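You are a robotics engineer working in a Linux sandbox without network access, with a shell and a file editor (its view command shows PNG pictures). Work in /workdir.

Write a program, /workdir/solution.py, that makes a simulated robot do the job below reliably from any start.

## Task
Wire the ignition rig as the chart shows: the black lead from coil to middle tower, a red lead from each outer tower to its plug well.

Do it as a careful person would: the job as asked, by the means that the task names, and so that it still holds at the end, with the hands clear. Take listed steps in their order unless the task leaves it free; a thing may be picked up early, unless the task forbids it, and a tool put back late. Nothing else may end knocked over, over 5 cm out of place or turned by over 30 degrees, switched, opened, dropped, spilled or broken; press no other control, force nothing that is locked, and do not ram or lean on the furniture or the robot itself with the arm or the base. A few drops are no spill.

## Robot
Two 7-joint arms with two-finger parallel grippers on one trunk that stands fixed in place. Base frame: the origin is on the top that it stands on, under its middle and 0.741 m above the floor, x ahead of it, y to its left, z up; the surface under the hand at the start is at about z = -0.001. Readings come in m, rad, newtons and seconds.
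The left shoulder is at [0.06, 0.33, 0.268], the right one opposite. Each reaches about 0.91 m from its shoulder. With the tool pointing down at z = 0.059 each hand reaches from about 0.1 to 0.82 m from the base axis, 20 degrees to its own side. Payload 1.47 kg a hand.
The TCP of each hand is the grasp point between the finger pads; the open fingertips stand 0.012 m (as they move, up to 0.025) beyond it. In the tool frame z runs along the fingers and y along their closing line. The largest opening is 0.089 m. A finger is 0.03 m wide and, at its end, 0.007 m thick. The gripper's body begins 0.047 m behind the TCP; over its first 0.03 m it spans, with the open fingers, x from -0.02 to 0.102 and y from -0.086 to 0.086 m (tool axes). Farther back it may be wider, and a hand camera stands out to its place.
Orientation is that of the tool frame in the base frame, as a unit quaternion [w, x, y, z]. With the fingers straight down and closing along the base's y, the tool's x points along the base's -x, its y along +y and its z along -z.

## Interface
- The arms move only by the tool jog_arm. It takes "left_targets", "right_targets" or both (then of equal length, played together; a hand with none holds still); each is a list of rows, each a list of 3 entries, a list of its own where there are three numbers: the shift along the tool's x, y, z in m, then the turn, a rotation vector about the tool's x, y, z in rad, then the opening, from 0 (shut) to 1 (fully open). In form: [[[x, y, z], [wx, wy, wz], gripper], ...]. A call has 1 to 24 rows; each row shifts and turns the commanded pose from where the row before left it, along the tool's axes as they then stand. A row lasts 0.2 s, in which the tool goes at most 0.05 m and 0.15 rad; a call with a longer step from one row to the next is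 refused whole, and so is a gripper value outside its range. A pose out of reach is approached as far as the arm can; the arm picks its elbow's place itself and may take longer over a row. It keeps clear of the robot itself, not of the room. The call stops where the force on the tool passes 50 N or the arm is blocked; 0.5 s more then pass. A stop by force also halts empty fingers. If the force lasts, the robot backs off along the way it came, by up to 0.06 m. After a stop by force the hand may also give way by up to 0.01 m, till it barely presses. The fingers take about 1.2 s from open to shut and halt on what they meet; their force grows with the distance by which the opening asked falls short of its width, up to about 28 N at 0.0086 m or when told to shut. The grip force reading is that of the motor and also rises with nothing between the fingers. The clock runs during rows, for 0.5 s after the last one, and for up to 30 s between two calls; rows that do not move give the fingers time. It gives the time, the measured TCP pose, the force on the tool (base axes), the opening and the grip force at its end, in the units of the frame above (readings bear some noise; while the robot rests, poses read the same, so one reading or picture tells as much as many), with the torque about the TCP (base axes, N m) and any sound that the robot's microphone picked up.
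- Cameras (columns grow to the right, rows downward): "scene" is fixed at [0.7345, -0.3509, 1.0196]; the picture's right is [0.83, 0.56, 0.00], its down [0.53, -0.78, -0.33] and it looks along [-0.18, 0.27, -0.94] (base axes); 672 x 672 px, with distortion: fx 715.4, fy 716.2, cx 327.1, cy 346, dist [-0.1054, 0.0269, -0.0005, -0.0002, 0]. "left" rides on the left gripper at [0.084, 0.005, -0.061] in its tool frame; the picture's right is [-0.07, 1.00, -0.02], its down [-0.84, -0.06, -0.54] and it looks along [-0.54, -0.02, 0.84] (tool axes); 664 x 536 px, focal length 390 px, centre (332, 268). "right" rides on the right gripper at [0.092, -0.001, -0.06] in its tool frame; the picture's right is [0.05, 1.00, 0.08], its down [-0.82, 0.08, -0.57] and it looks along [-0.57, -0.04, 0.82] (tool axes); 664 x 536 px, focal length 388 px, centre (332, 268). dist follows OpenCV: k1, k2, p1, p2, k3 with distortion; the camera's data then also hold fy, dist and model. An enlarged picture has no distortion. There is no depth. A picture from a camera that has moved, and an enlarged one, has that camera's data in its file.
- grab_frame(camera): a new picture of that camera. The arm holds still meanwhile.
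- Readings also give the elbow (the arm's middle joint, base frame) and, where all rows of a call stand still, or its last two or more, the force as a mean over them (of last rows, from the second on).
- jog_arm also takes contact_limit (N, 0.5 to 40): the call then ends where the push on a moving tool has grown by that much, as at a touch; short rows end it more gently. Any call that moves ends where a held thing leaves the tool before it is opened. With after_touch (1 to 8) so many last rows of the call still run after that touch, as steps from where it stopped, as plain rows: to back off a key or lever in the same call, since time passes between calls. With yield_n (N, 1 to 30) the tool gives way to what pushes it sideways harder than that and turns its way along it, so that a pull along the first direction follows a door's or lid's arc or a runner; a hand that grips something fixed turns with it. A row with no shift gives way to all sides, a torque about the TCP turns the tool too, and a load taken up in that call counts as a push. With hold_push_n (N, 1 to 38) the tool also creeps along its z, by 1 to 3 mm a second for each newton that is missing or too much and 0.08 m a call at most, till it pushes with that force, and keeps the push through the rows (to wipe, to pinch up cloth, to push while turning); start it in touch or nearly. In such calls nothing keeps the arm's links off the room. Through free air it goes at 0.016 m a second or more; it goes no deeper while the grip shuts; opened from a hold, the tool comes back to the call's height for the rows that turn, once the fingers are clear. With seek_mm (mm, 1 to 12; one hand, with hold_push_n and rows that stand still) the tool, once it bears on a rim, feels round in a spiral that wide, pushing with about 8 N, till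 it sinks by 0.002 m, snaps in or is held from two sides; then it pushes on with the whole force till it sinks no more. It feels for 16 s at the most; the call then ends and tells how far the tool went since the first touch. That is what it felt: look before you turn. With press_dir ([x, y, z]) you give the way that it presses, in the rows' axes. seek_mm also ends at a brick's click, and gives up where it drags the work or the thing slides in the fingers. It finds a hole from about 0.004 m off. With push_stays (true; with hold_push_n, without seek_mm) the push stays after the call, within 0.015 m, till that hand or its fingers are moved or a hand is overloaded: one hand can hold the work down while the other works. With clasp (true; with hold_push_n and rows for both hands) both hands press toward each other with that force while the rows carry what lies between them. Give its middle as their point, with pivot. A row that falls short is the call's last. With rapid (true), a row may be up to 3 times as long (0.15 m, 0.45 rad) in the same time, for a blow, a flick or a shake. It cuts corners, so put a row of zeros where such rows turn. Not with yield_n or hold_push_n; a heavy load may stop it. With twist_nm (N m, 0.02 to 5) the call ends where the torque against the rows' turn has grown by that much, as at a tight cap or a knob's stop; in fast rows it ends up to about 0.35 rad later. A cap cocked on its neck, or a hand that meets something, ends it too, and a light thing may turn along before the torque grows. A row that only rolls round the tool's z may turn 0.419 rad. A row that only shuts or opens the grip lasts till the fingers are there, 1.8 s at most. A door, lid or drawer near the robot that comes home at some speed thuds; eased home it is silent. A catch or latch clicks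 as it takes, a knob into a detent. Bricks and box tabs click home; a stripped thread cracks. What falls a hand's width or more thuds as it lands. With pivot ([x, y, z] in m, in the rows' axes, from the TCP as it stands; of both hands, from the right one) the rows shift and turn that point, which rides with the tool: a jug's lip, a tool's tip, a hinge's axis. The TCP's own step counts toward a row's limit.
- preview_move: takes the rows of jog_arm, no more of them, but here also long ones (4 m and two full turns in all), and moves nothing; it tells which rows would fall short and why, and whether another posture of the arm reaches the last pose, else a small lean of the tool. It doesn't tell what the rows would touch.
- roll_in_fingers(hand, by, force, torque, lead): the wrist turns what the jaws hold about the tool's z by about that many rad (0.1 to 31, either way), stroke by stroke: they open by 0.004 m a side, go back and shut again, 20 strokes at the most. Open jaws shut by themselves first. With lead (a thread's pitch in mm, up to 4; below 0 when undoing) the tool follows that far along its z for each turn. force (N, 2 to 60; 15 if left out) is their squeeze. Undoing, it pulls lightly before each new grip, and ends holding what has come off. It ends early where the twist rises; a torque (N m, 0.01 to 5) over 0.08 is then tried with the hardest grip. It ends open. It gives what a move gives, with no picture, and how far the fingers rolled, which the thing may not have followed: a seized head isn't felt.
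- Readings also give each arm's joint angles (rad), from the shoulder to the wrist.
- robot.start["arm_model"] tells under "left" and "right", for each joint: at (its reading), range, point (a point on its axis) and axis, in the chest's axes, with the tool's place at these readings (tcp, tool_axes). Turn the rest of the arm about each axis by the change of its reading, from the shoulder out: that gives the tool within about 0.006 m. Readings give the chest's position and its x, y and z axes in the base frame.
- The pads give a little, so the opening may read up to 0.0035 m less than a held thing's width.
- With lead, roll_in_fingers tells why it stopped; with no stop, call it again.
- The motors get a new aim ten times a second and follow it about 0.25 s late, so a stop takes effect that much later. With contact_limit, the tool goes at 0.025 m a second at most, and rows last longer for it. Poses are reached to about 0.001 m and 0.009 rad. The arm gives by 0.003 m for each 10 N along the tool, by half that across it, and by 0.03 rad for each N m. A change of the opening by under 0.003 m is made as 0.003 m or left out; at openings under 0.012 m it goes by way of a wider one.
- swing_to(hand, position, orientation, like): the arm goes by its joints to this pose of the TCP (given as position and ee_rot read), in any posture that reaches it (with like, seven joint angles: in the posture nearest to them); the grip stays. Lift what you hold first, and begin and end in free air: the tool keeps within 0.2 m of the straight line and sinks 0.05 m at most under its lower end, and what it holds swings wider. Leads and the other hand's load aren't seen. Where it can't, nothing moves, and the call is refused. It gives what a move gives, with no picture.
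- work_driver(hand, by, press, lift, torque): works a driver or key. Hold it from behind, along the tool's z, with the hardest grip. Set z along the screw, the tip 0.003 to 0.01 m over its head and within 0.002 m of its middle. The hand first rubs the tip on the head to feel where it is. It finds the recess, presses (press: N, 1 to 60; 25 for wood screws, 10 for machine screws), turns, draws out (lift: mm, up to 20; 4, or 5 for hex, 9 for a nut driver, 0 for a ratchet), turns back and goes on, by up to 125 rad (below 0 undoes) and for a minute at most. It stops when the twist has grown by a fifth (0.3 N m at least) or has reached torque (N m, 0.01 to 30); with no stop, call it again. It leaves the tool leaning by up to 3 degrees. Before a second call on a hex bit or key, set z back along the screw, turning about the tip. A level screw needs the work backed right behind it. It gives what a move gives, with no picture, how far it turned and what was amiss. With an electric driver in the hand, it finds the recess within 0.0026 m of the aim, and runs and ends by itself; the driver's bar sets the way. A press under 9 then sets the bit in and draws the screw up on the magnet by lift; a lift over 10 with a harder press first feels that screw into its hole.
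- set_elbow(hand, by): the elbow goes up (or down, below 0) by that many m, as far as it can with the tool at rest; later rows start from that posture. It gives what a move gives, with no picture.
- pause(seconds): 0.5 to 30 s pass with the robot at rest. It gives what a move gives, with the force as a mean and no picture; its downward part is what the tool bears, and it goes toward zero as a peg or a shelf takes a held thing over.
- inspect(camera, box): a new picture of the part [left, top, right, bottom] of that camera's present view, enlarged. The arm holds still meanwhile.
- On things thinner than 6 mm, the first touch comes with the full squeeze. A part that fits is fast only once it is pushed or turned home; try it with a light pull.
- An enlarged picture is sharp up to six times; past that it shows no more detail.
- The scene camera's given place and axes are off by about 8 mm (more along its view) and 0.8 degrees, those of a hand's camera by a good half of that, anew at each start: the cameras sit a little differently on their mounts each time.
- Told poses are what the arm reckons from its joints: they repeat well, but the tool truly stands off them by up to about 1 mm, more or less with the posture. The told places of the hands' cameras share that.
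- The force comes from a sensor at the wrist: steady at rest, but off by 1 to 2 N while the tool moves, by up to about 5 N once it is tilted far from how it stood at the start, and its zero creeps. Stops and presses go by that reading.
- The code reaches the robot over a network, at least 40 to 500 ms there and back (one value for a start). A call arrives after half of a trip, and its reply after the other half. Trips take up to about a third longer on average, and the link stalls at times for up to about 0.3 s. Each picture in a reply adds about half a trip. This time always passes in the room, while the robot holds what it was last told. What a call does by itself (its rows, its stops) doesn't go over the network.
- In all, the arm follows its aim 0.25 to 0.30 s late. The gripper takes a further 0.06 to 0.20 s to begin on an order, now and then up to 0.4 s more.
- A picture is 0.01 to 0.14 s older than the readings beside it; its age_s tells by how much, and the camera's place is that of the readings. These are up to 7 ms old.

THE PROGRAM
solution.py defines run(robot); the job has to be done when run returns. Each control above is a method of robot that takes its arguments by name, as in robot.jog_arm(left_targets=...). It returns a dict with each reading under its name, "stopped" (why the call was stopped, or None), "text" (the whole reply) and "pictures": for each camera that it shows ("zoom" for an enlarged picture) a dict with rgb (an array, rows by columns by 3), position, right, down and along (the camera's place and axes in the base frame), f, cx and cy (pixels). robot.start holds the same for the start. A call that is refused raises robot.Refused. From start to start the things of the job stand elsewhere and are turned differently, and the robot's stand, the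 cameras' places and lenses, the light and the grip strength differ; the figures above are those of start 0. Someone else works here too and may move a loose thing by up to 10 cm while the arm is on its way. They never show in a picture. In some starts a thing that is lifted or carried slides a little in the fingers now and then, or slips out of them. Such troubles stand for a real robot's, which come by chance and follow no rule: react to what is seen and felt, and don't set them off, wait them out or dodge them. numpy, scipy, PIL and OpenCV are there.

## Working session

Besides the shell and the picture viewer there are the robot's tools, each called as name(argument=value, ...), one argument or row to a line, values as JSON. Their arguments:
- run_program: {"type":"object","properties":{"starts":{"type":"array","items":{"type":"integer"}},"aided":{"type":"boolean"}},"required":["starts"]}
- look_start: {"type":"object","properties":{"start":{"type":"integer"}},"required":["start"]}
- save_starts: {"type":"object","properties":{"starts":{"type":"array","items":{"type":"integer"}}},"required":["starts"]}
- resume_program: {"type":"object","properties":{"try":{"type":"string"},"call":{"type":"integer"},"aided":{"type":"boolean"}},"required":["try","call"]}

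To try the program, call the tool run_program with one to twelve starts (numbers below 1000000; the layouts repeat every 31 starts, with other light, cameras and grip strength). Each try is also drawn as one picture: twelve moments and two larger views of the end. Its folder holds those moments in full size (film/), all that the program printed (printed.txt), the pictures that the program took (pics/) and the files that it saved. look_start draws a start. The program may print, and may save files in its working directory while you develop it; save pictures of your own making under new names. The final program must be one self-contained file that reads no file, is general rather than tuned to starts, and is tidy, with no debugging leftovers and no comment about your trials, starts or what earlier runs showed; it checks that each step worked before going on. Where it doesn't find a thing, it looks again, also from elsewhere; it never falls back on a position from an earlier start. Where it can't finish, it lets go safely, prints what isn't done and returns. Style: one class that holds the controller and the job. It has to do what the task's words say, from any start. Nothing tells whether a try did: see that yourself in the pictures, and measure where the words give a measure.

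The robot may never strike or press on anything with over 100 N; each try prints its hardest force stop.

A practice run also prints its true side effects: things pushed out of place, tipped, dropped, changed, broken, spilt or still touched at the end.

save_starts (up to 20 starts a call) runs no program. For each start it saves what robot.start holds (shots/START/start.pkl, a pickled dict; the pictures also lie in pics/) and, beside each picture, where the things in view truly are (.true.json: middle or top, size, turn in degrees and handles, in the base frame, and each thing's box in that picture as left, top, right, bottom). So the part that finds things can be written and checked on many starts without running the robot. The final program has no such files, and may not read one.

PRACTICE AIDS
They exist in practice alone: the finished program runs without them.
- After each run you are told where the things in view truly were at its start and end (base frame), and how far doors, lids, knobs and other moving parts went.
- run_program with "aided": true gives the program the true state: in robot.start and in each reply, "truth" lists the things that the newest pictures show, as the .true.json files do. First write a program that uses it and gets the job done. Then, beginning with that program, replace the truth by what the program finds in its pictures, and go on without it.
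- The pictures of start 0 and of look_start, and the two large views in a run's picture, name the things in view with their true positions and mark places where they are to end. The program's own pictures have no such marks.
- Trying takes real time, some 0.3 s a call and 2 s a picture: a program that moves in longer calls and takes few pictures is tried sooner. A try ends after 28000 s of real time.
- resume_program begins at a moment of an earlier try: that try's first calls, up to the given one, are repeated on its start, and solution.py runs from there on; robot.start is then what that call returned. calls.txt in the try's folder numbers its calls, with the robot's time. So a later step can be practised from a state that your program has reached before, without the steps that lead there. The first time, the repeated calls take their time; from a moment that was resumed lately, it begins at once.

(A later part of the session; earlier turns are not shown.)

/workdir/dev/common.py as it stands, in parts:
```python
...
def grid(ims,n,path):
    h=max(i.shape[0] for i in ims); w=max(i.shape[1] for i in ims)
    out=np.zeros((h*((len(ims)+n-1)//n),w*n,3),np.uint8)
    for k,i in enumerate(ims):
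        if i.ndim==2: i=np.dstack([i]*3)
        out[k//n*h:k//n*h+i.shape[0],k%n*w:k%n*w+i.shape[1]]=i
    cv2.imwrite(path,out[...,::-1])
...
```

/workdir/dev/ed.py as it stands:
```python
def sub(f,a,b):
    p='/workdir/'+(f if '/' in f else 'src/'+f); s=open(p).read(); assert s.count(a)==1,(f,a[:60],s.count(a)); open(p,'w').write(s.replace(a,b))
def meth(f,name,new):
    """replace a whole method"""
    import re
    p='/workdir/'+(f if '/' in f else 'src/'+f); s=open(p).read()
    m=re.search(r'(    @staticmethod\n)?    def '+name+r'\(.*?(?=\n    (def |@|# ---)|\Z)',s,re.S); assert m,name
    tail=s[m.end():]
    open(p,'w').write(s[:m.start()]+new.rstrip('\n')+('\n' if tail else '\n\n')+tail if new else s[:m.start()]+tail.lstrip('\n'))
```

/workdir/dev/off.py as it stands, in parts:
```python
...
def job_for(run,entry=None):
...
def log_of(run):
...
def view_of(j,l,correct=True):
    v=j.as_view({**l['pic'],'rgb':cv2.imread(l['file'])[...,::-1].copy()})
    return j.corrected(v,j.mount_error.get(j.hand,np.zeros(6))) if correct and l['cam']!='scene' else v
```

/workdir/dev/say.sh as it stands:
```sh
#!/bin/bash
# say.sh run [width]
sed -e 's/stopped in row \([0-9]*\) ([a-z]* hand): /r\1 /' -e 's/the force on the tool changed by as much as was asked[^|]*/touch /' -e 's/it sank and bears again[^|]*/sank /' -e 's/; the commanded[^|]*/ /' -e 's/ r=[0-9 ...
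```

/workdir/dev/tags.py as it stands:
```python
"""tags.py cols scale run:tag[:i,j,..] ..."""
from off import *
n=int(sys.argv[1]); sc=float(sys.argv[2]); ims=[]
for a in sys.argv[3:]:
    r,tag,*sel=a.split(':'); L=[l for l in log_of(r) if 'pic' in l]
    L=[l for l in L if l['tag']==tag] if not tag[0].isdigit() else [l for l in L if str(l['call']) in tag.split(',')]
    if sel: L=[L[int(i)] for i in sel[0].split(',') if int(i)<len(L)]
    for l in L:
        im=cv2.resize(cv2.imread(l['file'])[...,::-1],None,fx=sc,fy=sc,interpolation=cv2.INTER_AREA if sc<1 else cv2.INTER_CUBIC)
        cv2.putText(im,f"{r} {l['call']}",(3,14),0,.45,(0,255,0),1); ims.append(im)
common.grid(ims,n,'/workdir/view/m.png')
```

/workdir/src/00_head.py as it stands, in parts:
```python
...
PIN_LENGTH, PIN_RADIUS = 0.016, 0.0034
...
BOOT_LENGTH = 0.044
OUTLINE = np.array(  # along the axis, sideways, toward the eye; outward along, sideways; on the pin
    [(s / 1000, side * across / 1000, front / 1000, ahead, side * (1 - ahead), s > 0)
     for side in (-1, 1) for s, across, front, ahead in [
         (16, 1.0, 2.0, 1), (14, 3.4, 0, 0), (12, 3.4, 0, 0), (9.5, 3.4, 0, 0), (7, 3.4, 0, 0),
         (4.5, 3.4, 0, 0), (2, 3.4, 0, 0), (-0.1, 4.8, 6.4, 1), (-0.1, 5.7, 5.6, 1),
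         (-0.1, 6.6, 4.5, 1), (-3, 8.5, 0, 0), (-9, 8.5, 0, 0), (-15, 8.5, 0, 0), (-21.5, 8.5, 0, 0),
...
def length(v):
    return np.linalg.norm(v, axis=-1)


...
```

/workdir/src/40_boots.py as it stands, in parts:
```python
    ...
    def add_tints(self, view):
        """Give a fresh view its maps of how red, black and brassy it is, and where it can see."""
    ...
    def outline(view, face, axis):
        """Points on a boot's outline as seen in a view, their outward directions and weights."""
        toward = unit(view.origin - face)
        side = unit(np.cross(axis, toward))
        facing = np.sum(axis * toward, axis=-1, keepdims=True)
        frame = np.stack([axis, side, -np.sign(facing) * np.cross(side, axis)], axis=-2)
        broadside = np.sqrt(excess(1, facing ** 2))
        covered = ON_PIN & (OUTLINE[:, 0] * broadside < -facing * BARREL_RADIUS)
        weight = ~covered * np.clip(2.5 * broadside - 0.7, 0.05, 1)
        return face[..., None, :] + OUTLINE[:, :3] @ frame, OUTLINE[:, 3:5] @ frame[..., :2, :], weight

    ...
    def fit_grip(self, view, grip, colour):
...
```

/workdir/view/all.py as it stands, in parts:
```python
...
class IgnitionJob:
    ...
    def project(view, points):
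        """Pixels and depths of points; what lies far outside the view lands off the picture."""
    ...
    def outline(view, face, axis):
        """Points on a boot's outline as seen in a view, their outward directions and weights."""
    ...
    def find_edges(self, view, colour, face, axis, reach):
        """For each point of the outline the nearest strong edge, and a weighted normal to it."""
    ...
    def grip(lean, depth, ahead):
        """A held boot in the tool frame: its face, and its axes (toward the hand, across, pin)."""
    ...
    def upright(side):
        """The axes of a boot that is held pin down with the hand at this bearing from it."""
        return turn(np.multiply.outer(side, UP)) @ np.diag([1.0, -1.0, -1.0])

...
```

```bash
cd /workdir; dev/say.sh 014_start0 175; for s in 1 2 3 9 12; do echo == $s; dev/say.sh 014_start$s 175 | grep -v -E 'PLUGGED|press True|gauge|confirm \(|free|PLAN|calib|preview True'; tail -1 runs/014_start$s/say.txt; done
```

```text
[19 t=24] calib True right [564.9,-214.6,7.3] 6.1 [-5.1,-3.0,0.3,-0.3,-1.8,-7.4]
[19 t=24]   rig err [-0.1,-0.6,0.3]
[31 t=35] free black None 2 TRUE []
[31 t=35] PLAN middle [172,95,7] c3.8 g8/5.0/4 r0 side-102 [-22,132]
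[34 t=49] preview True every row is in reach
[35 t=49] confirm (moved,[0.3,0.9,1.1],0.83/0.81,t90) (err,[0.4,0.2,0.8],90)
[37 t=53] r6 touch  F [ 0.  -0.7  1.2] at [151,96,33]
[43 t=66] gauge ([-1.2,-0.8,-0.1],2deg 0.73/0.81) (err,[0.5,-0.8,0.5],tilt,1)
[52 t=77] press True -1.5 8 11.8:1/0 3.2:19/3
[52 t=77] PLUGGED middle
[68 t=97] free black middle 1 ([40,223,129],t46,0.86/0.81) TRUE [(b,[40,224,130],47),(r,[-152,238,1],86)]
[68 t=97] PLAN coil [38,232,121] c2.6 g23/12.0/-2 r76 side115 
[72 t=110] confirm None (err,[59.8,34.7,9.7],44)
[72 t=110] PICK FAILED 0.0248
[87 t=127] free black middle 0 TRUE [(b,[10,215,127],46),(r,[-152,238,1],86)]
[92 t=140] SWING DIFFERS [ 1.83 -1.41  0.29  2.3  -0.41  2.   -0.52] [ 3.046 -1.082  0.154  2.173 -0.506  2.545  0.525]
[100 t=149] free black middle 1 ([10,214,126],t45,0.56/0.66) TRUE [(b,[10,215,127],46),(r,[-152,238,1],86)]
[100 t=149] PLAN coil [7,222,118] c2.8 g26/14.0/-0 r71 side116 
[104 t=164] confirm (moved,[-0.1,0.2,-0.0],0.62/0.70,t46) (err,[-0.0,-0.5,-0.5],46)
[110 t=176] gauge ([0.9,-0.3,-0.7],2deg 0.72/0.80) (err,[0.7,-0.5,0.3],tilt,1)
[114 t=181] press False 14.2 15.1:6/3 14.3:8/2 14.3:0/0
[126 t=195] press True -1.2 11 12.1:1/1 2.8:29/1
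[126 t=195] PLUGGED coil
[141 t=212] free red None 8 ([-153,237,1],t85,0.90/0.71) TRUE [(r,[-152,238,1],86)]
[141 t=212] PLAN D [-337,122,8] c5.3 g46/6.6/-6 r0 side-131 [172,134]
[142 t=224] SWING DIFFERS [-0.39  0.78  1.44  1.76  3.   -1.61  1.07] [-1.148  0.642  1.913  2.065 -0.003  1.885 -2.238]
[144 t=226] preview False right hand would fall short: row 15,16,17,18,19,20 (row 15: joint 7 at its end (1 is at the shoulder); short by 0.033 m and 0.052 rad; another postur
[144 t=226] PLAN D [-337,122,8] c5.1 g37/6.7/-6 r0 side-126 [172,134]
[146 t=239] SWING DIFFERS [ 1.27  0.3  -0.89  1.84 -2.78 -1.61  0.15] [-0.197  0.311  0.908  1.824 -3.023 -1.655  0.613]
[149 t=241] confirm (moved,[-0.0,0.4,0.6],0.88/0.82,t90) (err,[-0.2,0.2,0.8],90)
[156 t=254] gauge ([0.4,-0.2,0.3],3deg 0.79/0.82) (err,[0.2,-0.2,-0.1],tilt,3)
[164 t=264] press True -0.8 7 11.7:1/1 3.3:12/2
[164 t=264] PLUGGED D
[179 t=281] free red D 1 ([298,115,27],t9,0.82/0.43) TRUE [(r,[297,117,28],9),(r,[-152,238,1],86)]
[179 t=281] PLAN 2 [298,117,15] c7.6 g48/13.8/4 r75 side138 
[183 t=294] confirm (moved,[-0.3,0.4,0.2],0.86/0.61,t8) (err,[0.6,-1.1,-1.0],9)
[189 t=306] gauge ([-0.1,-0.4,0.5],11deg 0.79/0.81) (err,[-3.1,-0.6,0.1],tilt,1)
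[192 t=310] press False 14.7 14.8:7/3 14.7:0/0
[200 t=320] press False 9.2 11.9:3/2 11.6:12/3 10.8:19/4 10.4:28/6 10.2:36/5 9.7:42/4 9.9:2/2
[202 t=322] gauge ([0.9,-0.5,0.1],0deg 0.73/0.79) (err,[0.0,-0.3,0.4],tilt,11)
[211 t=333] press True -0.9 8 11.9:1/1 3.0:26/4
[211 t=333] PLUGGED 2
[226 t=348] free red None 6 ([-153,237,1],t84,0.91/0.71) TRUE [(r,[-152,238,1],86)]
[226 t=348] PLAN A [-337,177,8] c7.7 g38/6.0/-6 r-2 side135 [167,177]
[230 t=361] confirm (moved,[-0.0,0.3,0.2],0.88/0.81,t90) (err,[0.1,0.0,0.8],90)
[236 t=372] gauge ([-1.2,-0.3,1.4],0deg 0.65/0.79) (err,[-0.4,-0.1,0.2],tilt,1)
[246 t=384] press True -2.1 9 11.6:2/3 3.3:24/3
[246 t=384] PLUGGED A
[262 t=402] free red A 1 ([165,184,8],t84,0.80/0.81) TRUE [(r,[165,185,9],86),(r,[-153,237,1],86)]
[262 t=402] PLAN 1 [176,189,7] c4.8 g30/8.1/4 r0 side86 
[266 t=415] confirm (moved,[-0.4,0.6,0.3],0.85/0.82,t90) (err,[0.2,-0.0,-0.2],86)
[272 t=428] gauge ([2.2,-0.5,-0.8],2deg 0.78/0.81) (err,[0.9,-0.0,-0.0],tilt,1)
[275 t=432] press False 15.2 15.4:12/2 15.4:2/0
[283 t=442] press True -0.8 7 11.2:3/1 4.2:27/2
[283 t=442] PLUGGED 1
[299 t=459] free red None 4 ([-153,237,0],t85,0.90/0.71) TRUE [(r,[-153,237,1],86)]
[299 t=459] PLAN B [-167,157,8] c4.5 g11/5.4/3 r0 side143 [181,144]
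[303 t=473] confirm (moved,[-0.2,0.4,1.0],0.88/0.81,t90) (err,[-0.3,0.1,0.8],90)
[309 t=485] gauge ([1.0,-0.3,0.8],2deg 0.64/0.69) (err,[0.4,0.3,0.5],tilt,1)
[317 t=495] press True -1.7 7 13.8:6/2 3.2:14/2
[317 t=495] PLUGGED B
[333 t=512] free red B 1 ([172,94,18],t51,0.87/0.70) TRUE [(r,[172,96,19],53),(r,[-153,237,1],86)]
[333 t=512] PLAN 3 [163,96,11] c8.7 g29/14.0/4 r-16 side106 
[337 t=527] confirm (moved,[0.2,0.3,-1.0],0.87/0.74,t52) (err,[0.4,-1.2,-1.3],53)
[343 t=538] gauge ([0.3,-0.1,-1.1],6deg 0.75/0.80) (err,[-2.6,0.4,-0.9],tilt,1)
[353 t=551] press True -0.4 9 12.1:4/1 1.6:33/2
[353 t=551] PLUGGED 3
[369 t=569] free red None 2 ([-153,237,1],t84,0.90/0.69) TRUE [(r,[-153,237,1],86)]
[369 t=569] PLAN C [338,204,8] c10.8 g60/6.0/-2 r0 side92 [-164,240]
[369 t=569] PLAN C [338,204,8] c11.0 g58/6.0/-1 r0 side92 [-164,240]
[373 t=588] confirm (moved,[-0.6,1.3,1.0],0.88/0.76,t90) (err,[0.4,-0.2,0.8],90)
[377 t=594] r5 the held thing left the tool  F [ 1.5 -2.  -0.7] at [258,183,77]
[377 t=594] CARRY FAILED 0.0 dq 1.47
[392 t=610] free red None 2 ([-152,236,1],t85,0.91/0.70) TRUE [(r,[-153,236,1],86)]
[392 t=610] PLAN C [337,192,8] c10.4 g57/6.1/-1 r0 side90 [-164,238]
[392 t=610] PLAN C [337,192,8] c10.7 g57/5.9/-2 r0 side88 [-173,240]
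[396 t=628] confirm (moved,[-0.3,1.0,0.9],0.88/0.79,t90) (err,[0.2,0.4,0.8],90)
[402 t=641] gauge ([1.0,0.0,0.6],2deg 0.51/0.81) (err,[-0.2,-0.1,0.7],tilt,3)
[412 t=653] press True -1.4 9 11.6:2/0 3.4:23/3
[412 t=653] PLUGGED C
[427 t=668] free red C 1 ([-156,228,10],t50,0.87/0.68) TRUE [(r,[-155,228,11],53)]
[427 t=668] PLAN 4 [-162,235,2] c2.2 g29/14.0/4 r-10 side103 
[431 t=679] confirm (moved,[0.5,0.6,0.9],0.89/0.74,t52) (err,[0.3,0.5,-0.3],53)
[437 t=691] gauge ([0.9,-0.5,0.6],-24deg 0.65/0.80) (err,[5.9,0.0,0.9],tilt,1)
[440 t=695] press False 15.1 15.1:7/2 15.4:0/0
[443 t=699] press False 15.1 15.1:9/3 15.1:-1/0
[447 t=704] press False 13.5 14.1:6/2 13.5:13/4 14.8:1/0
[450 t=708] press False 15.3 15.3:10/3 15.7:1/0
[453 t=712] press False 15.2 15.2:8/1 15.4:0/0
[456 t=715] press False 15.1 15.1:9/2 15.5:0/0
[465 t=726] press False 11.0 12.8:4/1 11.4:9/2 11.4:18/6 11.2:24/6 11.1:31/5 11.1:38/7 11.0:43/6 11.3:1/0
[467 t=728] gauge ([0.7,-0.4,0.6],1deg 0.77/0.80) (err,[0.8,-0.3,0.8],tilt,25)
[471 t=734] press False 15.2 15.3:6/2 15.3:13/3 15.3:1/0
[482 t=747] press True -1.5 10 11.7:3/3 1.5:38/2
[482 t=747] PLUGGED 4
== 1
[19 t=28]   rig err [-0.2,0.4,0.2]
[37 t=59] r6 touch  F [-0.2  0.2  0.4] at [151,95,33]
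[41 t=65] r2 touch  F [ 0.1 -0.1  1.1] at [152,97,32]
[45 t=71] r2 touch  F [-0.4  0.2  0.2] at [152,93,29]
[55 t=90] press False 13.6 13.8:6/2 13.8:11/2 13.8:3/2
[129 t=217] press False 14.6 14.8:7/3 14.5:1/0
[133 t=222] press False 15.7 15.8:7/1 15.8:13/2 15.7:1/1
[234 t=392] press False 14.1 14.2:9/3 14.0:2/3
[237 t=396] press False 14.8 14.9:12/4 14.9:1/1
[300 t=503] r7 touch  F [-1.2  0.5  0.6] at [152,129,33]
[308 t=518] press False 14.6 14.7:10/2 14.4:1/2
[311 t=522] press False 14.9 15.0:13/3 15.1:2/0
[349 t=590] press False 17.4 17.4:10/4 17.7:0/1
[352 t=594] press False 17.3 17.4:9/1 17.4:1/0
[355 t=598] press False 17.3 17.4:10/4 17.5:1/1
[358 t=602] press False 17.4 17.5:10/4 17.3:1/1
[361 t=607] press False 17.6 17.6:10/3 17.6:0/0
[404 t=676 r=1492 c=91] PLUGGED 4
== 2
[19 t=30]   rig err [-0.6,0.0,0.2]
[37 t=61] r6 touch  F [ 0.7 -0.3  1.2] at [-151,98,33]
[84 t=141] press False 4.0 12.1:3/2 10.7:10/2 7.4:10/1 7.0:20/3 6.4:30/5 5.2:33/1 4.5:40/2 3.3:-2/2
[89 t=148] press False 15.5 15.7:10/2 15.8:1/1
[97 t=159] press False 6.8 12.4:6/1 11.3:11/2 10.5:20/2 10.1:31/5 9.4:36/2 7.5:41/2 6.7:0/2
[102 t=166] press False 14.6 14.7:8/2 14.7:1/0
[400 t=685] press False 14.6 14.6:7/2 14.7:1/1
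[410 t=698 r=1433 c=106] PLUGGED 4
== 3
[19 t=29]   rig err [0.2,1.2,0.3]
[80 t=137] press False 14.9 15.0:13/3 15.1:1/0
[88 t=148] press False 2.9 11.9:1/2 9.9:9/3 6.2:9/1 5.8:21/3 4.6:29/2 3.2:39/3 2.6:1/2
[93 t=155] press False 14.3 14.5:11/2 14.6:1/1
[165 t=286] press False 16.0 16.1:9/4 16.1:1/0
[168 t=290] press False 15.6 15.6:8/3 15.6:1/1
[171 t=294] press False 15.9 15.9:9/3 16.0:1/0
[174 t=298] press False 15.7 15.7:9/3 15.7:0/0
[177 t=303] press False 15.7 15.8:8/2 15.8:1/0
[217 t=372] press False 15.0 15.2:9/2 15.1:0/0
[292 t=496] press False 14.4 14.6:9/2 14.6:1/0
[363 t=619] press False 15.4 15.6:12/5 15.5:-0/0
[401 t=683] press False 14.7 14.8:10/3 14.8:1/0
[409 t=694 r=1463 c=95] PLUGGED 4
== 9
[19 t=30]   rig err [-0.0,0.1,1.1]
[37 t=63] r7 touch  F [-0.2  0.2  0.3] at [-149,99,32]
[46 t=83] press False 13.7 13.8:9/1 13.8:1/1
[83 t=145] press False 14.6 14.7:11/2 14.9:1/0
[116 t=198] r6 the held thing left the tool  F [-0.1  1.6 -0.4] at [-202,149,100]
[116 t=198] CARRY FAILED 0.0 dq 1.47
[213 t=373] press False 15.1 15.3:11/3 15.2:0/1
[216 t=377] press False 14.2 14.3:8/2 13.8:0/0
[219 t=382] press False 15.4 15.7:10/2 15.6:1/0
[222 t=386] press False 15.2 15.5:11/1 15.6:1/1
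[225 t=390] press False 15.3 15.4:10/2 15.5:1/1
[228 t=394] press False 14.3 14.6:8/2 14.1:1/1
[231 t=399] press False 15.4 15.5:10/1 15.6:1/0
[236 t=405] press False 15.1 15.3:10/1 15.3:0/0
[268 t=457] CARRY FAILED 0.0059 dq 0.93
[297 t=507] press False 15.4 15.5:6/3 15.5:11/3 14.9:0/0
[373 t=634] press False 15.2 15.2:8/2 15.3:1/0
[412 t=703] press False 14.9 15.2:11/3 15.1:1/0
[448 t=766] press False 15.3 15.4:9/3 15.4:1/0
[457 t=778 r=1713 c=111] PLUGGED 4
== 12
[19 t=26]   rig err [0.1,0.5,0.2]
[37 t=56] r7 touch  F [-0.4  0.1  1.6] at [154,97,34]
[41 t=63] r2 touch  F [-0.1  0.1  0.1] at [154,94,31]
[55 t=86] press False 14.3 14.6:7/2 14.5:13/2 14.4:3/1
[120 t=189] preview False right hand would fall short: row 6,7,8,9,10 (row 6: joint 3,5 at its end (1 is at the shoulder); short by 0.011 m and 0.052 rad; another posture of t
[133 t=216] press False 16.7 16.8:9/2 16.8:0/1
[137 t=221] press False 14.3 15.3:7/2 14.6:12/4 12.2:-2/3
[141 t=226] press False 16.5 16.8:6/1 16.8:11/0 16.8:1/0
[144 t=230] press False 16.3 16.5:10/3 16.5:1/0
[147 t=234] press False 16.4 16.5:10/2 16.6:1/0
[150 t=238] press False 16.1 16.2:8/3 16.4:1/0
[153 t=243] press False 16.5 16.7:7/1 16.8:1/0
[158 t=249] press False 17.7 18.0:11/3 18.0:0/0
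[161 t=253] press False 17.6 18.1:12/3 18.2:1/1
[164 t=257] press False 17.7 18.0:12/3 17.9:1/1
[167 t=261] press False 17.7 18.1:12/3 18.0:1/1
[170 t=265] press False 17.6 18.0:11/3 17.9:0/0
[173 t=269] press False 17.6 18.0:12/4 17.9:3/1
[242 t=387] press False 15.1 15.3:8/2 15.4:1/0
[354 t=568] press False 3.5 14.1:6/3 10.4:8/2 6.5:8/0 5.7:17/3 5.4:26/5 4.9:34/3 3.7:40/3 3.3:0/4
[396 t=636] press False 15.0 15.2:6/3 15.1:12/2 15.2:1/0
[439 t=700 r=1532 c=97] PLUGGED 4
```

View /workdir/runs/014_start0/film.png

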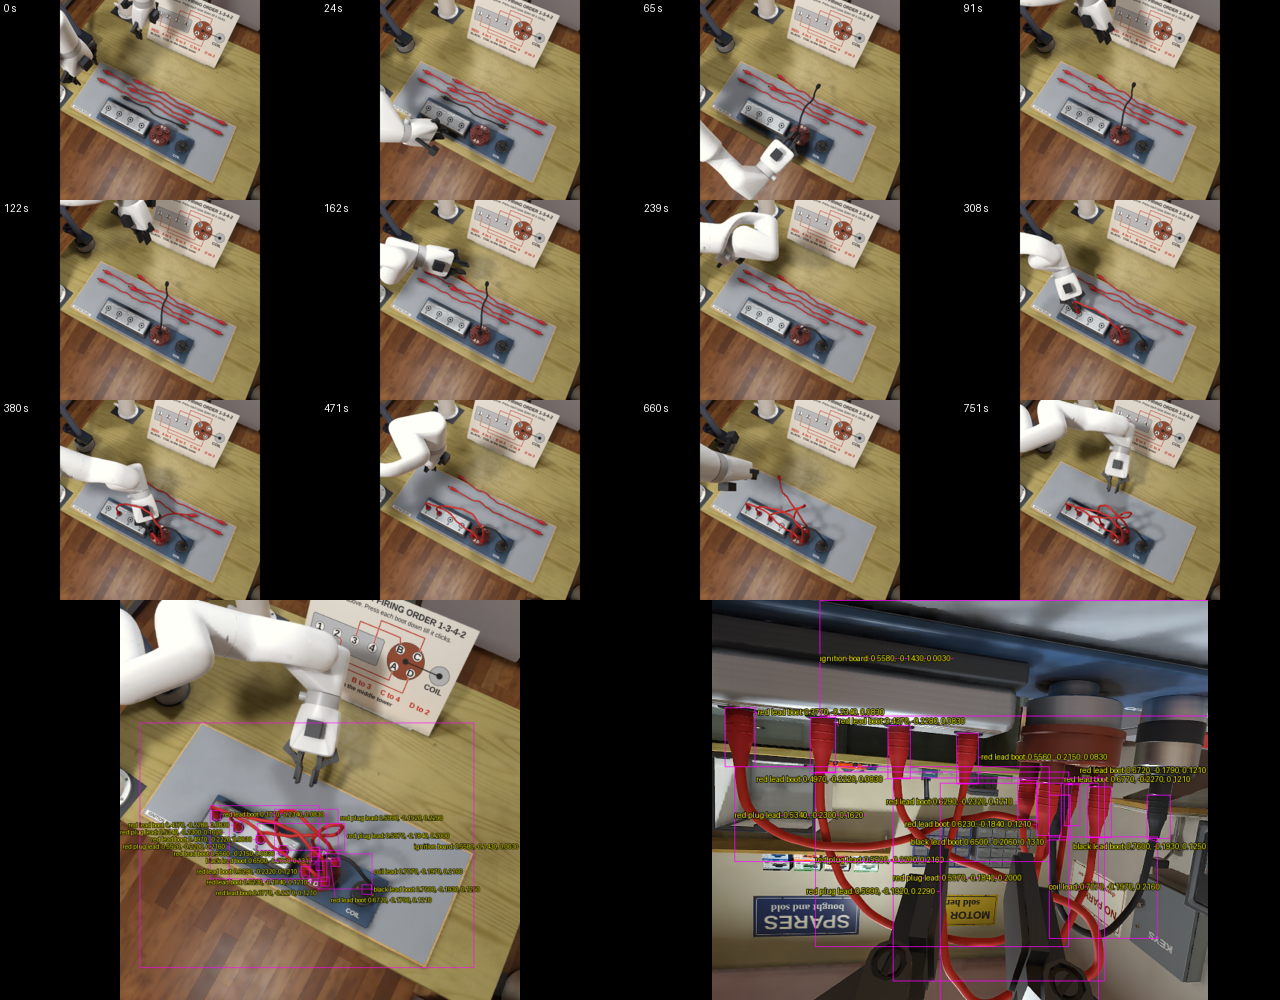

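```bash
cd /workdir; f(){ dev/say.sh 014_start$1 150 | awk -v a=$2 -v b=$3 '{n=substr($1,2)+0; if(n>=a&&n<=b)print}' | grep -v 'press False 1[4-9]'; echo; }; f 9 108 135; f 9 258 290; f 2 66 115; f 3 72 108; f 12 120 190; f 12 335 366; cd dev; python tags.py 4 0.5 014_start0:78,81,84,87 014_start0:189,437,467,343
```

```text
[108 t=178] free red None 8 TRUE []
[108 t=178] PLAN D [-167,149,8] c4.7 g49/6.4/-4 r0 side-124 [174,149]
[112 t=191] confirm (moved,[0.2,-1.1,0.6],0.88/0.79,t90) (err,[0.0,0.5,0.6],90)
[116 t=198] r6 the held thing left the tool  F [-0.1  1.6 -0.4] at [-202,149,100]
[116 t=198] CARRY FAILED 0.0 dq 1.47
[131 t=217] free red None 8 TRUE []
[131 t=217] PLAN D [-189,147,8] c4.1 g60/6.3/-3 r0 side-127 [127,151]
[135 t=232] confirm (moved,[0.3,-1.0,0.7],0.88/0.78,t90) (err,[-0.6,0.2,0.6],90)

[260 t=437] free red A 1 ([139,243,18],t23,0.83/0.38) TRUE [(r,[138,244,18],24)]
[260 t=437] PLAN 1 [141,248,7] c2.7 g29/14.0/4 r-9 side73 
[264 t=449] confirm (moved,[0.3,-0.4,0.4],0.85/0.70,t22) (err,[-0.6,0.1,0.7],24)
[268 t=457] CARRY FAILED 0.0059 dq 0.93
[283 t=476] free red A 1 ([95,244,18],t20,0.82/0.33) TRUE [(r,[95,244,18],20)]
[283 t=476] PLAN 1 [96,248,7] c2.7 g34/14.0/4 r-25 side73 
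[287 t=488] confirm (moved,[0.2,-0.2,0.1],0.85/0.69,t20) (err,[0.1,0.2,0.6],20)

[68 t=113] confirm (moved,[-0.5,0.8,-1.2],0.66/0.83,t47) (err,[-0.2,0.2,-0.5],47)
[75 t=128] gauge ([-2.2,-0.2,-0.5],6deg 0.76/0.80) (err,[-3.5,-0.0,-0.8],tilt,0)
[84 t=141] press False 4.0 12.1:3/2 10.7:10/2 7.4:10/1 7.0:20/3 6.4:30/5 5.2:33/1 4.5:40/2 3.3:-2/2
[86 t=143] gauge ([0.6,-0.0,-0.7],13deg 0.64/0.79) (err,[-2.6,-0.3,0.4],tilt,1)
[97 t=159] press False 6.8 12.4:6/1 11.3:11/2 10.5:20/2 10.1:31/5 9.4:36/2 7.5:41/2 6.7:0/2
[99 t=161] gauge ([2.8,-0.6,-0.6],11deg 0.69/0.79) (err,[0.4,-0.9,0.8],tilt,4)
[112 t=179] press True -1.6 9 11.2:2/2 2.2:39/2
[112 t=179] PLUGGED middle

[77 t=132] gauge ([1.9,0.1,0.2],3deg 0.75/0.82) (err,[1.3,-0.1,0.4],tilt,1)
[88 t=148] press False 2.9 11.9:1/2 9.9:9/3 6.2:9/1 5.8:21/3 4.6:29/2 3.2:39/3 2.6:1/2
[90 t=150] gauge ([1.7,0.2,0.4],3deg 0.77/0.82) (err,[0.9,0.1,-0.1],tilt,2)
[102 t=167] press True -0.9 8 11.1:2/0 2.7:36/2
[102 t=167] PLUGGED coil

[120 t=189] preview False right hand would fall short: row 6,7,8,9,10 (row 6: joint 3,5 at its end (1 is at the shoulder); short by 0.011 m and 0.052 
[120 t=189] PLAN D [-336,123,8] c5.3 g36/5.0/-5 r6 side-135 [171,134]
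[124 t=198] confirm (moved,[0.1,0.5,0.3],0.87/0.82,t90) (err,[-0.2,0.2,-0.3],90)
[130 t=211] gauge ([5.9,0.1,-0.2],-6deg 0.59/0.82) (err,[5.8,0.2,-0.4],tilt,0)
[155 t=244] gauge ([-3.1,0.7,-2.1],1deg 0.65/0.76) (err,[-4.6,0.6,-1.8],tilt,9)
[181 t=280] press True 1.3 7 13.3:5/1 6.5:18/2
[181 t=280] PLUGGED D

[335 t=531] free red B 1 ([-163,145,27],t12,0.78/0.49) TRUE [(r,[-162,145,28],12)]
[335 t=531] PLAN 3 [-164,147,15] c2.1 g36/14.0/4 r-25 side102 
[339 t=545] confirm (moved,[-0.3,-0.1,0.5],0.83/0.76,t12) (err,[-0.5,-0.2,-0.4],12)
[345 t=556] gauge ([1.9,-0.2,-0.1],2deg 0.76/0.82) (err,[1.3,-0.4,-0.1],tilt,1)
[354 t=568] press False 3.5 14.1:6/3 10.4:8/2 6.5:8/0 5.7:17/3 5.4:26/5 4.9:34/3 3.7:40/3 3.3:0/4
[356 t=570] gauge ([1.8,-0.1,0.0],3deg 0.77/0.82) (err,[0.5,0.1,0.0],tilt,2)
[366 t=583] press True -0.6 9 11.8:3/2 3.5:39/2
[366 t=583] PLUGGED 3
```

View /workdir/view/m.png

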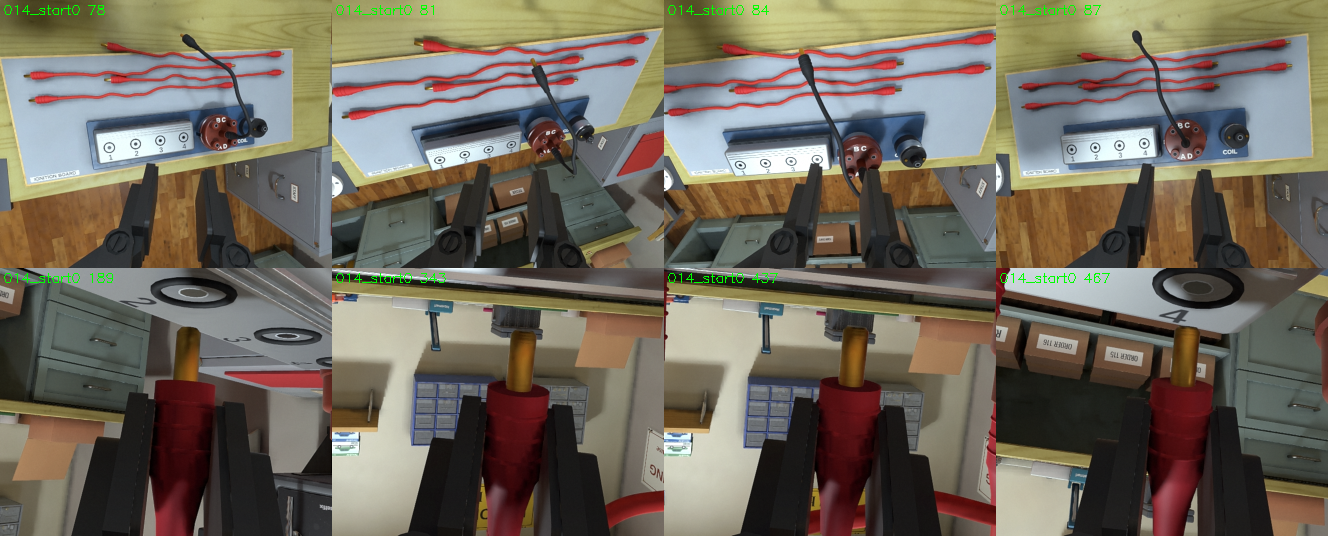

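```bash
cd /workdir/dev; cat > gdata.py <<'E'
from off import *
def cases(runs):
    out=[]
    for run in runs:
        plan=None
        for l in log_of(run):
            if l.get('kind')=='plug': plan=l['plan']; first=True
            if l.get('tag')=='gauge':
                j=job_for(run,l); p,R=l['pose']; g=plan.grip
                t=min((x for x in l['truth'] if 'boot' in x['name']),key=lambda x:length(x['centre']-p-R@g.face))
                off=(R.T@(t['centre']-p)-(g.face-.012*g.axes[:,2]))@g.axes
                out.append(Record(run=run,l=l,j=j,plan=plan,first=first,off=off,tilt=t['tilt'],t=t)); first=False
    return out
RUNS=sorted(os.path.basename(p) for p in glob.glob('/workdir/runs/014_*'))
if __name__=='__main__':
    C=cases(RUNS); F=[c for c in C if c.first]
    O=np.array([c.off for c in F])*1e3; print(len(C),len(F),O.mean(0),O.std(0),abs(O).max(0)); print(sorted(c.tilt for c in F))
    ims=[]
    for c in [C[i] for i in (0,1,3,5,13,26,40,62)]:
        v=view_of(c.j,c.l); p,R=c.l['pose']; q=c.j.project(v,p+R@c.plan.grip.face)[0].astype(int)
        ims.append(cv2.resize(v.rgb[max(q[1]-150,0):q[1]+190,q[0]-100:q[0]+100],None,fx=1.6,fy=1.6,interpolation=cv2.INTER_CUBIC))
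    common.grid([(255*(i/255)**.6).astype(np.uint8) for i in ims],4,'/workdir/view/m.png')
E
python gdata.py
```

```text
68 60 [-0.088  0.029 -0.034] [0.979 0.317 0.738] [2.151 0.887 2.229]
[0, 0, 0, 0, 0, 0, 0, 0, 0, 0, 0, 0, 0, 0, 1, 1, 1, 1, 1, 1, 1, 1, 1, 1, 1, 1, 1, 1, 1, 1, 1, 1, 1, 1, 1, 1, 1, 1, 1, 1, 1, 1, 1, 1, 1, 1, 1, 1, 1, 1, 2, 2, 2, 2, 2, 3, 3, 3, 3, 4]
```

View /workdir/view/m.png

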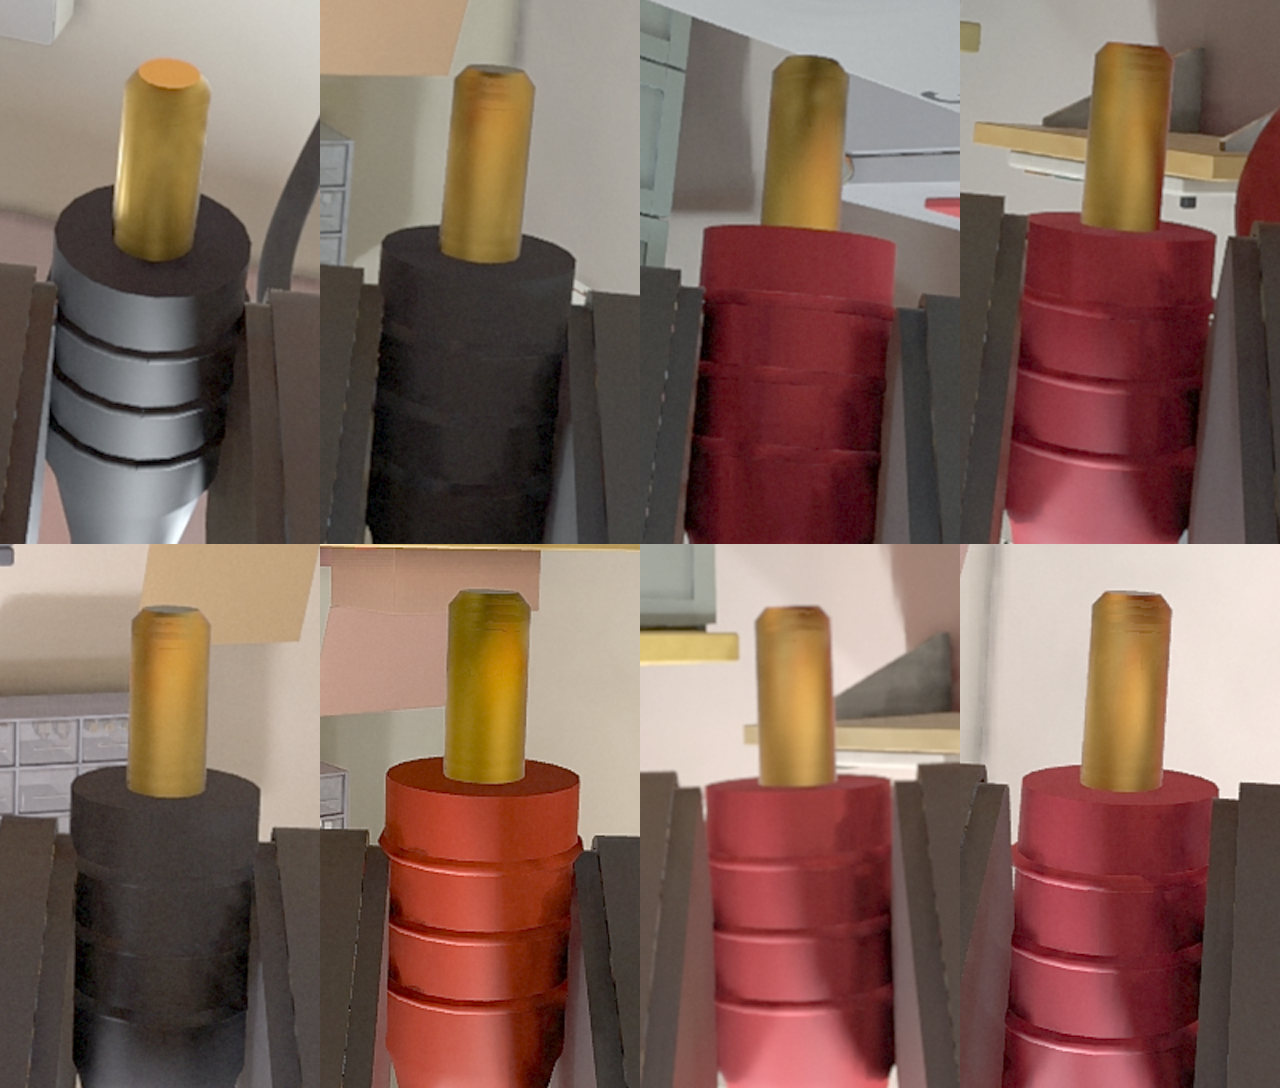

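```bash
cd /workdir/dev; cat > tg2.py <<'E'
from gdata import *
def evaluate(C,show=False):
    E=[]
    for c in C:
        j=c.j; g0=c.plan.grip
        if not hasattr(c,'v'): c.v=j.add_tints(view_of(j,c.l))
        j.random=np.random.default_rng(0)
        g=j.fit_grip(c.v,g0,c.plan.boot.colour); R=c.l['pose'][1]
        e=((g.face-.012*g.axes[:,2])-(g0.face-.012*g0.axes[:,2]))@g0.axes-c.off
        W=j.upright(c.plan.side); tl=np.degrees((R@g.axes[:,2])@W)[:2]
        E.append([*e*1e3,tl[0],length(tl)-c.tilt,c.tilt,np.degrees(c.plan.draft[1]),c.plan.boot.colour=='black',g.body,g.pin,c.first,c.l['call'],int(c.run.split('start')[1])])
    E=np.array(E); F=E[E[:,5]<2]
    print('mean',F[:,:4].mean(0),'std',F[:,:4].std(0),'mad',1.48*np.median(abs(F[:,:4]-np.median(F[:,:4],0)),0),'max',abs(F[:,:4]).max(0))
    if show: print(E[(abs(E[:,0])>1.6)|(abs(E[:,4])>3)|(E[:,5]>4)].round(1))
    return E
if __name__=='__main__': evaluate(cases(RUNS),True)
E
export OMP_NUM_THREADS=1; python tg2.py | head -1; python - <<'E'
from ed import *
s=open('/workdir/src/00_head.py').read()
a=s.index('OUTLINE = '); b=s.index('ANY_WAY')
open('/workdir/src/00_head.py','w').write(s[:a]+'''OUTLINE = np.array(  # along the axis, sideways, toward the outline's top; outward along, sideways
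    [(s / 1000, side * across / 1000, front / 1000, ahead, side * (1 - ahead))
     for side in (-1, 1) for s, across, front, ahead in [
         (16, 0.5, 2.35, 1), (16, 1.4, 1.95, 1), (13.5, 3.4, 0, 0), (11.5, 3.4, 0, 0), (9.5, 3.4, 0, 0),
         (7, 3.4, 0, 0), (4.5, 3.4, 0, 0), (2, 3.4, 0, 0), (0, 0.6, -3.35, 1), (0, 1.8, -2.9, 1),
         (0, 0.6, 8.5, 1), (0, 2.0, 8.25, 1), (0, 4.6, 7.15, 1), (0, 5.9, 6.1, 1), (0, 7.0, 4.8, 1),
         (0, 7.7, 3.6, 1), (-1.5, 8.5, 0, 0), (-4, 8.5, 0, 0), (-9, 8.5, 0, 0), (-15, 8.5, 0, 0),
         (-21.5, 8.5, 0, 0), (-27, 7.35, 0, 0), (-31, 6.4, 0, 0), (-35, 5.45, 0, 0), (-39, 4.95, 0, 0),
         (-42, 4.7, 0, 0)]])
ON_PIN = OUTLINE[:, 0] > 0
AT_PIN_FOOT = (OUTLINE[:, 0] == 0) & (abs(OUTLINE[:, 1]) < PIN_RADIUS)
'''+s[b:])
sub('40_boots.py','''        weight = ~covered''','''        covered |= AT_PIN_FOOT & (OUTLINE[:, 2] * facing > 0)
        weight = ~covered''')
E
python tg2.py
```

```text
mean [ 0.274 -0.06   0.23   1.055] std [1.488 0.333 0.677 4.314] mad [1.292 0.324 0.597 2.839] max [ 5.449  0.873  2.278 18.35 ]
mean [-0.204 -0.046 -0.193  0.406] std [2.454 0.347 0.931 1.93 ] mad [1.136 0.301 0.506 0.573] max [9.78  0.989 5.433 6.314]
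[[ -3.8  -0.5   0.6   5.9   5.    1.   47.7   0.    0.9   0.8   1.  189.    0. ]
 [ -0.4  -0.2   0.4 -10.1  -0.9  11.   47.7   0.    0.8   0.8   0.  202.    0. ]
 [ -9.8   0.7  -5.4   5.6   4.7   1.   11.1   0.    0.4   0.8   1.  309.    0. ]
 [ -3.6   0.1  -1.2   1.5   0.7   1.   28.7   0.    0.8   0.8   1.  343.    0. ]
 [ -1.9   0.3  -0.8   1.   -0.    1.   28.8   0.    0.7   0.8   1.  437.    0. ]
 [  0.3  -0.3   0.5  24.4  -0.6  25.   28.8   0.    0.8   0.8   0.  467.    0. ]
 [ -3.7  -0.3  -0.8   0.9   1.3   0.   23.8   1.    0.8   0.8   1.   92.    1. ]
 [ -2.    0.3   0.1   0.4  -0.    1.   26.2   0.    0.8   0.8   1.  396.    1. ]
 [  6.4   0.3  -0.1  -6.3   6.4   0.   36.    0.    0.7   0.8   1.  130.   12. ]
 [  4.2  -0.1  -0.3   0.9  -6.6   9.   36.    0.    0.6   0.8   0.  155.   12. ]
 [  1.4  -0.3  -0.3   5.5   4.5   1.   59.6   0.    0.6   0.8   1.  392.   12. ]
 [ -4.3  -0.2  -1.3   1.1   1.2   0.   20.1   1.    0.8   0.8   1.   75.    2. ]
 [ -7.9  -0.6  -1.4   0.1  -0.6   1.   20.1   1.    0.7   0.8   0.   86.    2. ]
 [ -1.8   0.3   0.5   2.2   0.2   2.   25.8   0.    0.8   0.8   1.  254.    2. ]
 [  2.4  -0.1  -0.3   0.1   0.1   0.   38.8   0.    0.7   0.8   1.  214.    3. ]
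 [  2.7  -0.1  -0.3  -6.2   5.2   1.   41.1   0.    0.6   0.8   1.  360.    3. ]
 [  2.   -0.1   0.6   1.5   0.5   1.   10.5   1.    0.7   0.8   1.   43.    9. ]
 [  1.8  -0.2  -0.8  -4.6   0.7   4.   34.4   0.    0.8   0.7   1.  175.    9. ]
 [ -1.9   0.1  -1.4   0.7  -0.1   1.   34.    0.    0.8   0.8   1.  293.    9. ]]
```

```bash
cd /workdir/dev; cat > tg3.py <<'E'
from tg2 import *
C=cases(RUNS); sel=[tuple(map(int,a.split(':'))) for a in sys.argv[1:]]
ims=[]
for c in C:
    if (int(c.run.split('start')[1]),c.l['call']) not in sel: continue
    j=c.j; v=j.add_tints(view_of(j,c.l)); j.random=np.random.default_rng(0); g=j.fit_grip(v,c.plan.grip,c.plan.boot.colour); p,R=c.l['pose']
    f,a=p+R@g.face,R@g.axes[:,2]; q=j.project(v,p+R@c.plan.grip.face)[0].astype(int); o=np.array([q[0]-100,max(q[1]-150,0)]); k=1.6
    im=(255*(cv2.resize(v.rgb[o[1]:o[1]+340,o[0]:o[0]+200],None,fx=k,fy=k,interpolation=cv2.INTER_CUBIC)/255)**.6).astype(np.uint8)
    P,_,w=j.outline(v,f,a); E,_,w2=j.find_edges(v,c.plan.boot.colour,f,a,.0005)
    for x,e,ww in zip(j.project(v,P)[0],E,w2):
        if ww>.05: cv2.circle(im,tuple(((x-o+.5)*k-.5).round().astype(int)),2,(0,255,0),-1); cv2.circle(im,tuple(((e-o+.5)*k-.5).round().astype(int)),1,(0,0,255),-1)
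    ims.append(im)
common.grid(ims,6,'/workdir/view/m.png')
E
python tg3.py 0:189 0:309 0:343 1:92 12:130 2:86
```

```text
(no output)
```

View /workdir/view/m.png

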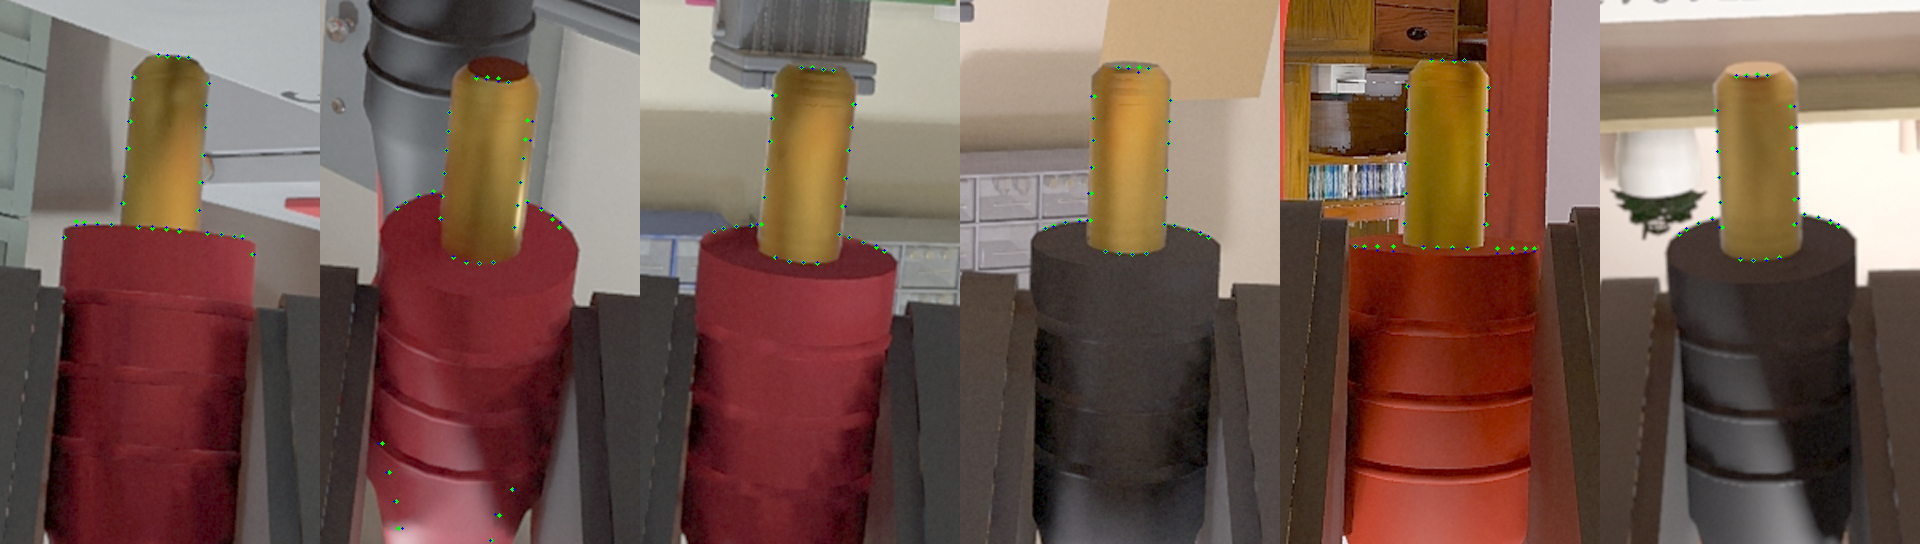

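```bash
cd /workdir/dev; export OMP_NUM_THREADS=1; cat > tg4.py <<'E'
from tg2 import *
C=cases(RUNS)
J=S.IgnitionJob; fe=J.find_edges
O=S.OUTLINE
def mk(smin,tipw,pinw):
    def find_edges(self,view,colour,face,axis,reach):
        e,n,w=fe(self,view,colour,face,axis,reach)
        return e,n,w*(O[:,0]>smin)*np.where(O[:,0]>.015,tipw,np.where(O[:,0]>0,pinw,1))
    return find_edges
for c in C: c.v=c.j.add_tints(view_of(c.j,c.l)); c.v.tints[...,3]=1
for a in [(-1,1,1),(-1,.3,1),(-.005,1,1),(-.005,.3,1),(-.025,.3,.5),(-.005,.3,.5)]:
    J.find_edges=mk(*a); print(a); evaluate(C)
E
python tg4.py
```

```text
(-1, 1, 1)
mean [-0.459 -0.061 -0.064  0.523] std [1.831 0.337 0.612 0.904] mad [0.815 0.296 0.512 0.682] max [7.881 0.994 1.728 2.811]
(-1, 0.3, 1)
mean [-0.594 -0.102  0.026  0.46 ] std [1.449 0.385 0.504 1.067] mad [0.827 0.294 0.472 0.441] max [5.156 1.083 1.21  5.923]
(-0.005, 1, 1)
mean [-0.114 -0.04  -0.129  0.647] std [1.942 0.33  0.632 1.613] mad [1.027 0.338 0.486 0.635] max [7.315 0.761 1.82  8.389]
(-0.005, 0.3, 1)
mean [ 0.251 -0.04   0.017  0.246] std [1.538 0.323 0.626 1.254] mad [0.993 0.348 0.573 0.512] max [7.66  0.752 2.989 5.972]
(-0.025, 0.3, 0.5)
mean [-2.624 -0.056 -0.062  0.654] std [3.025 0.381 1.078 0.913] mad [1.865 0.372 0.687 0.739] max [10.899  1.114  4.064  2.595]
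(-0.005, 0.3, 0.5)
mean [-1.106 -0.085  0.018  0.366] std [2.133 0.352 0.732 1.279] mad [0.895 0.354 0.598 0.582] max [7.644 1.097 2.921 5.946]
```

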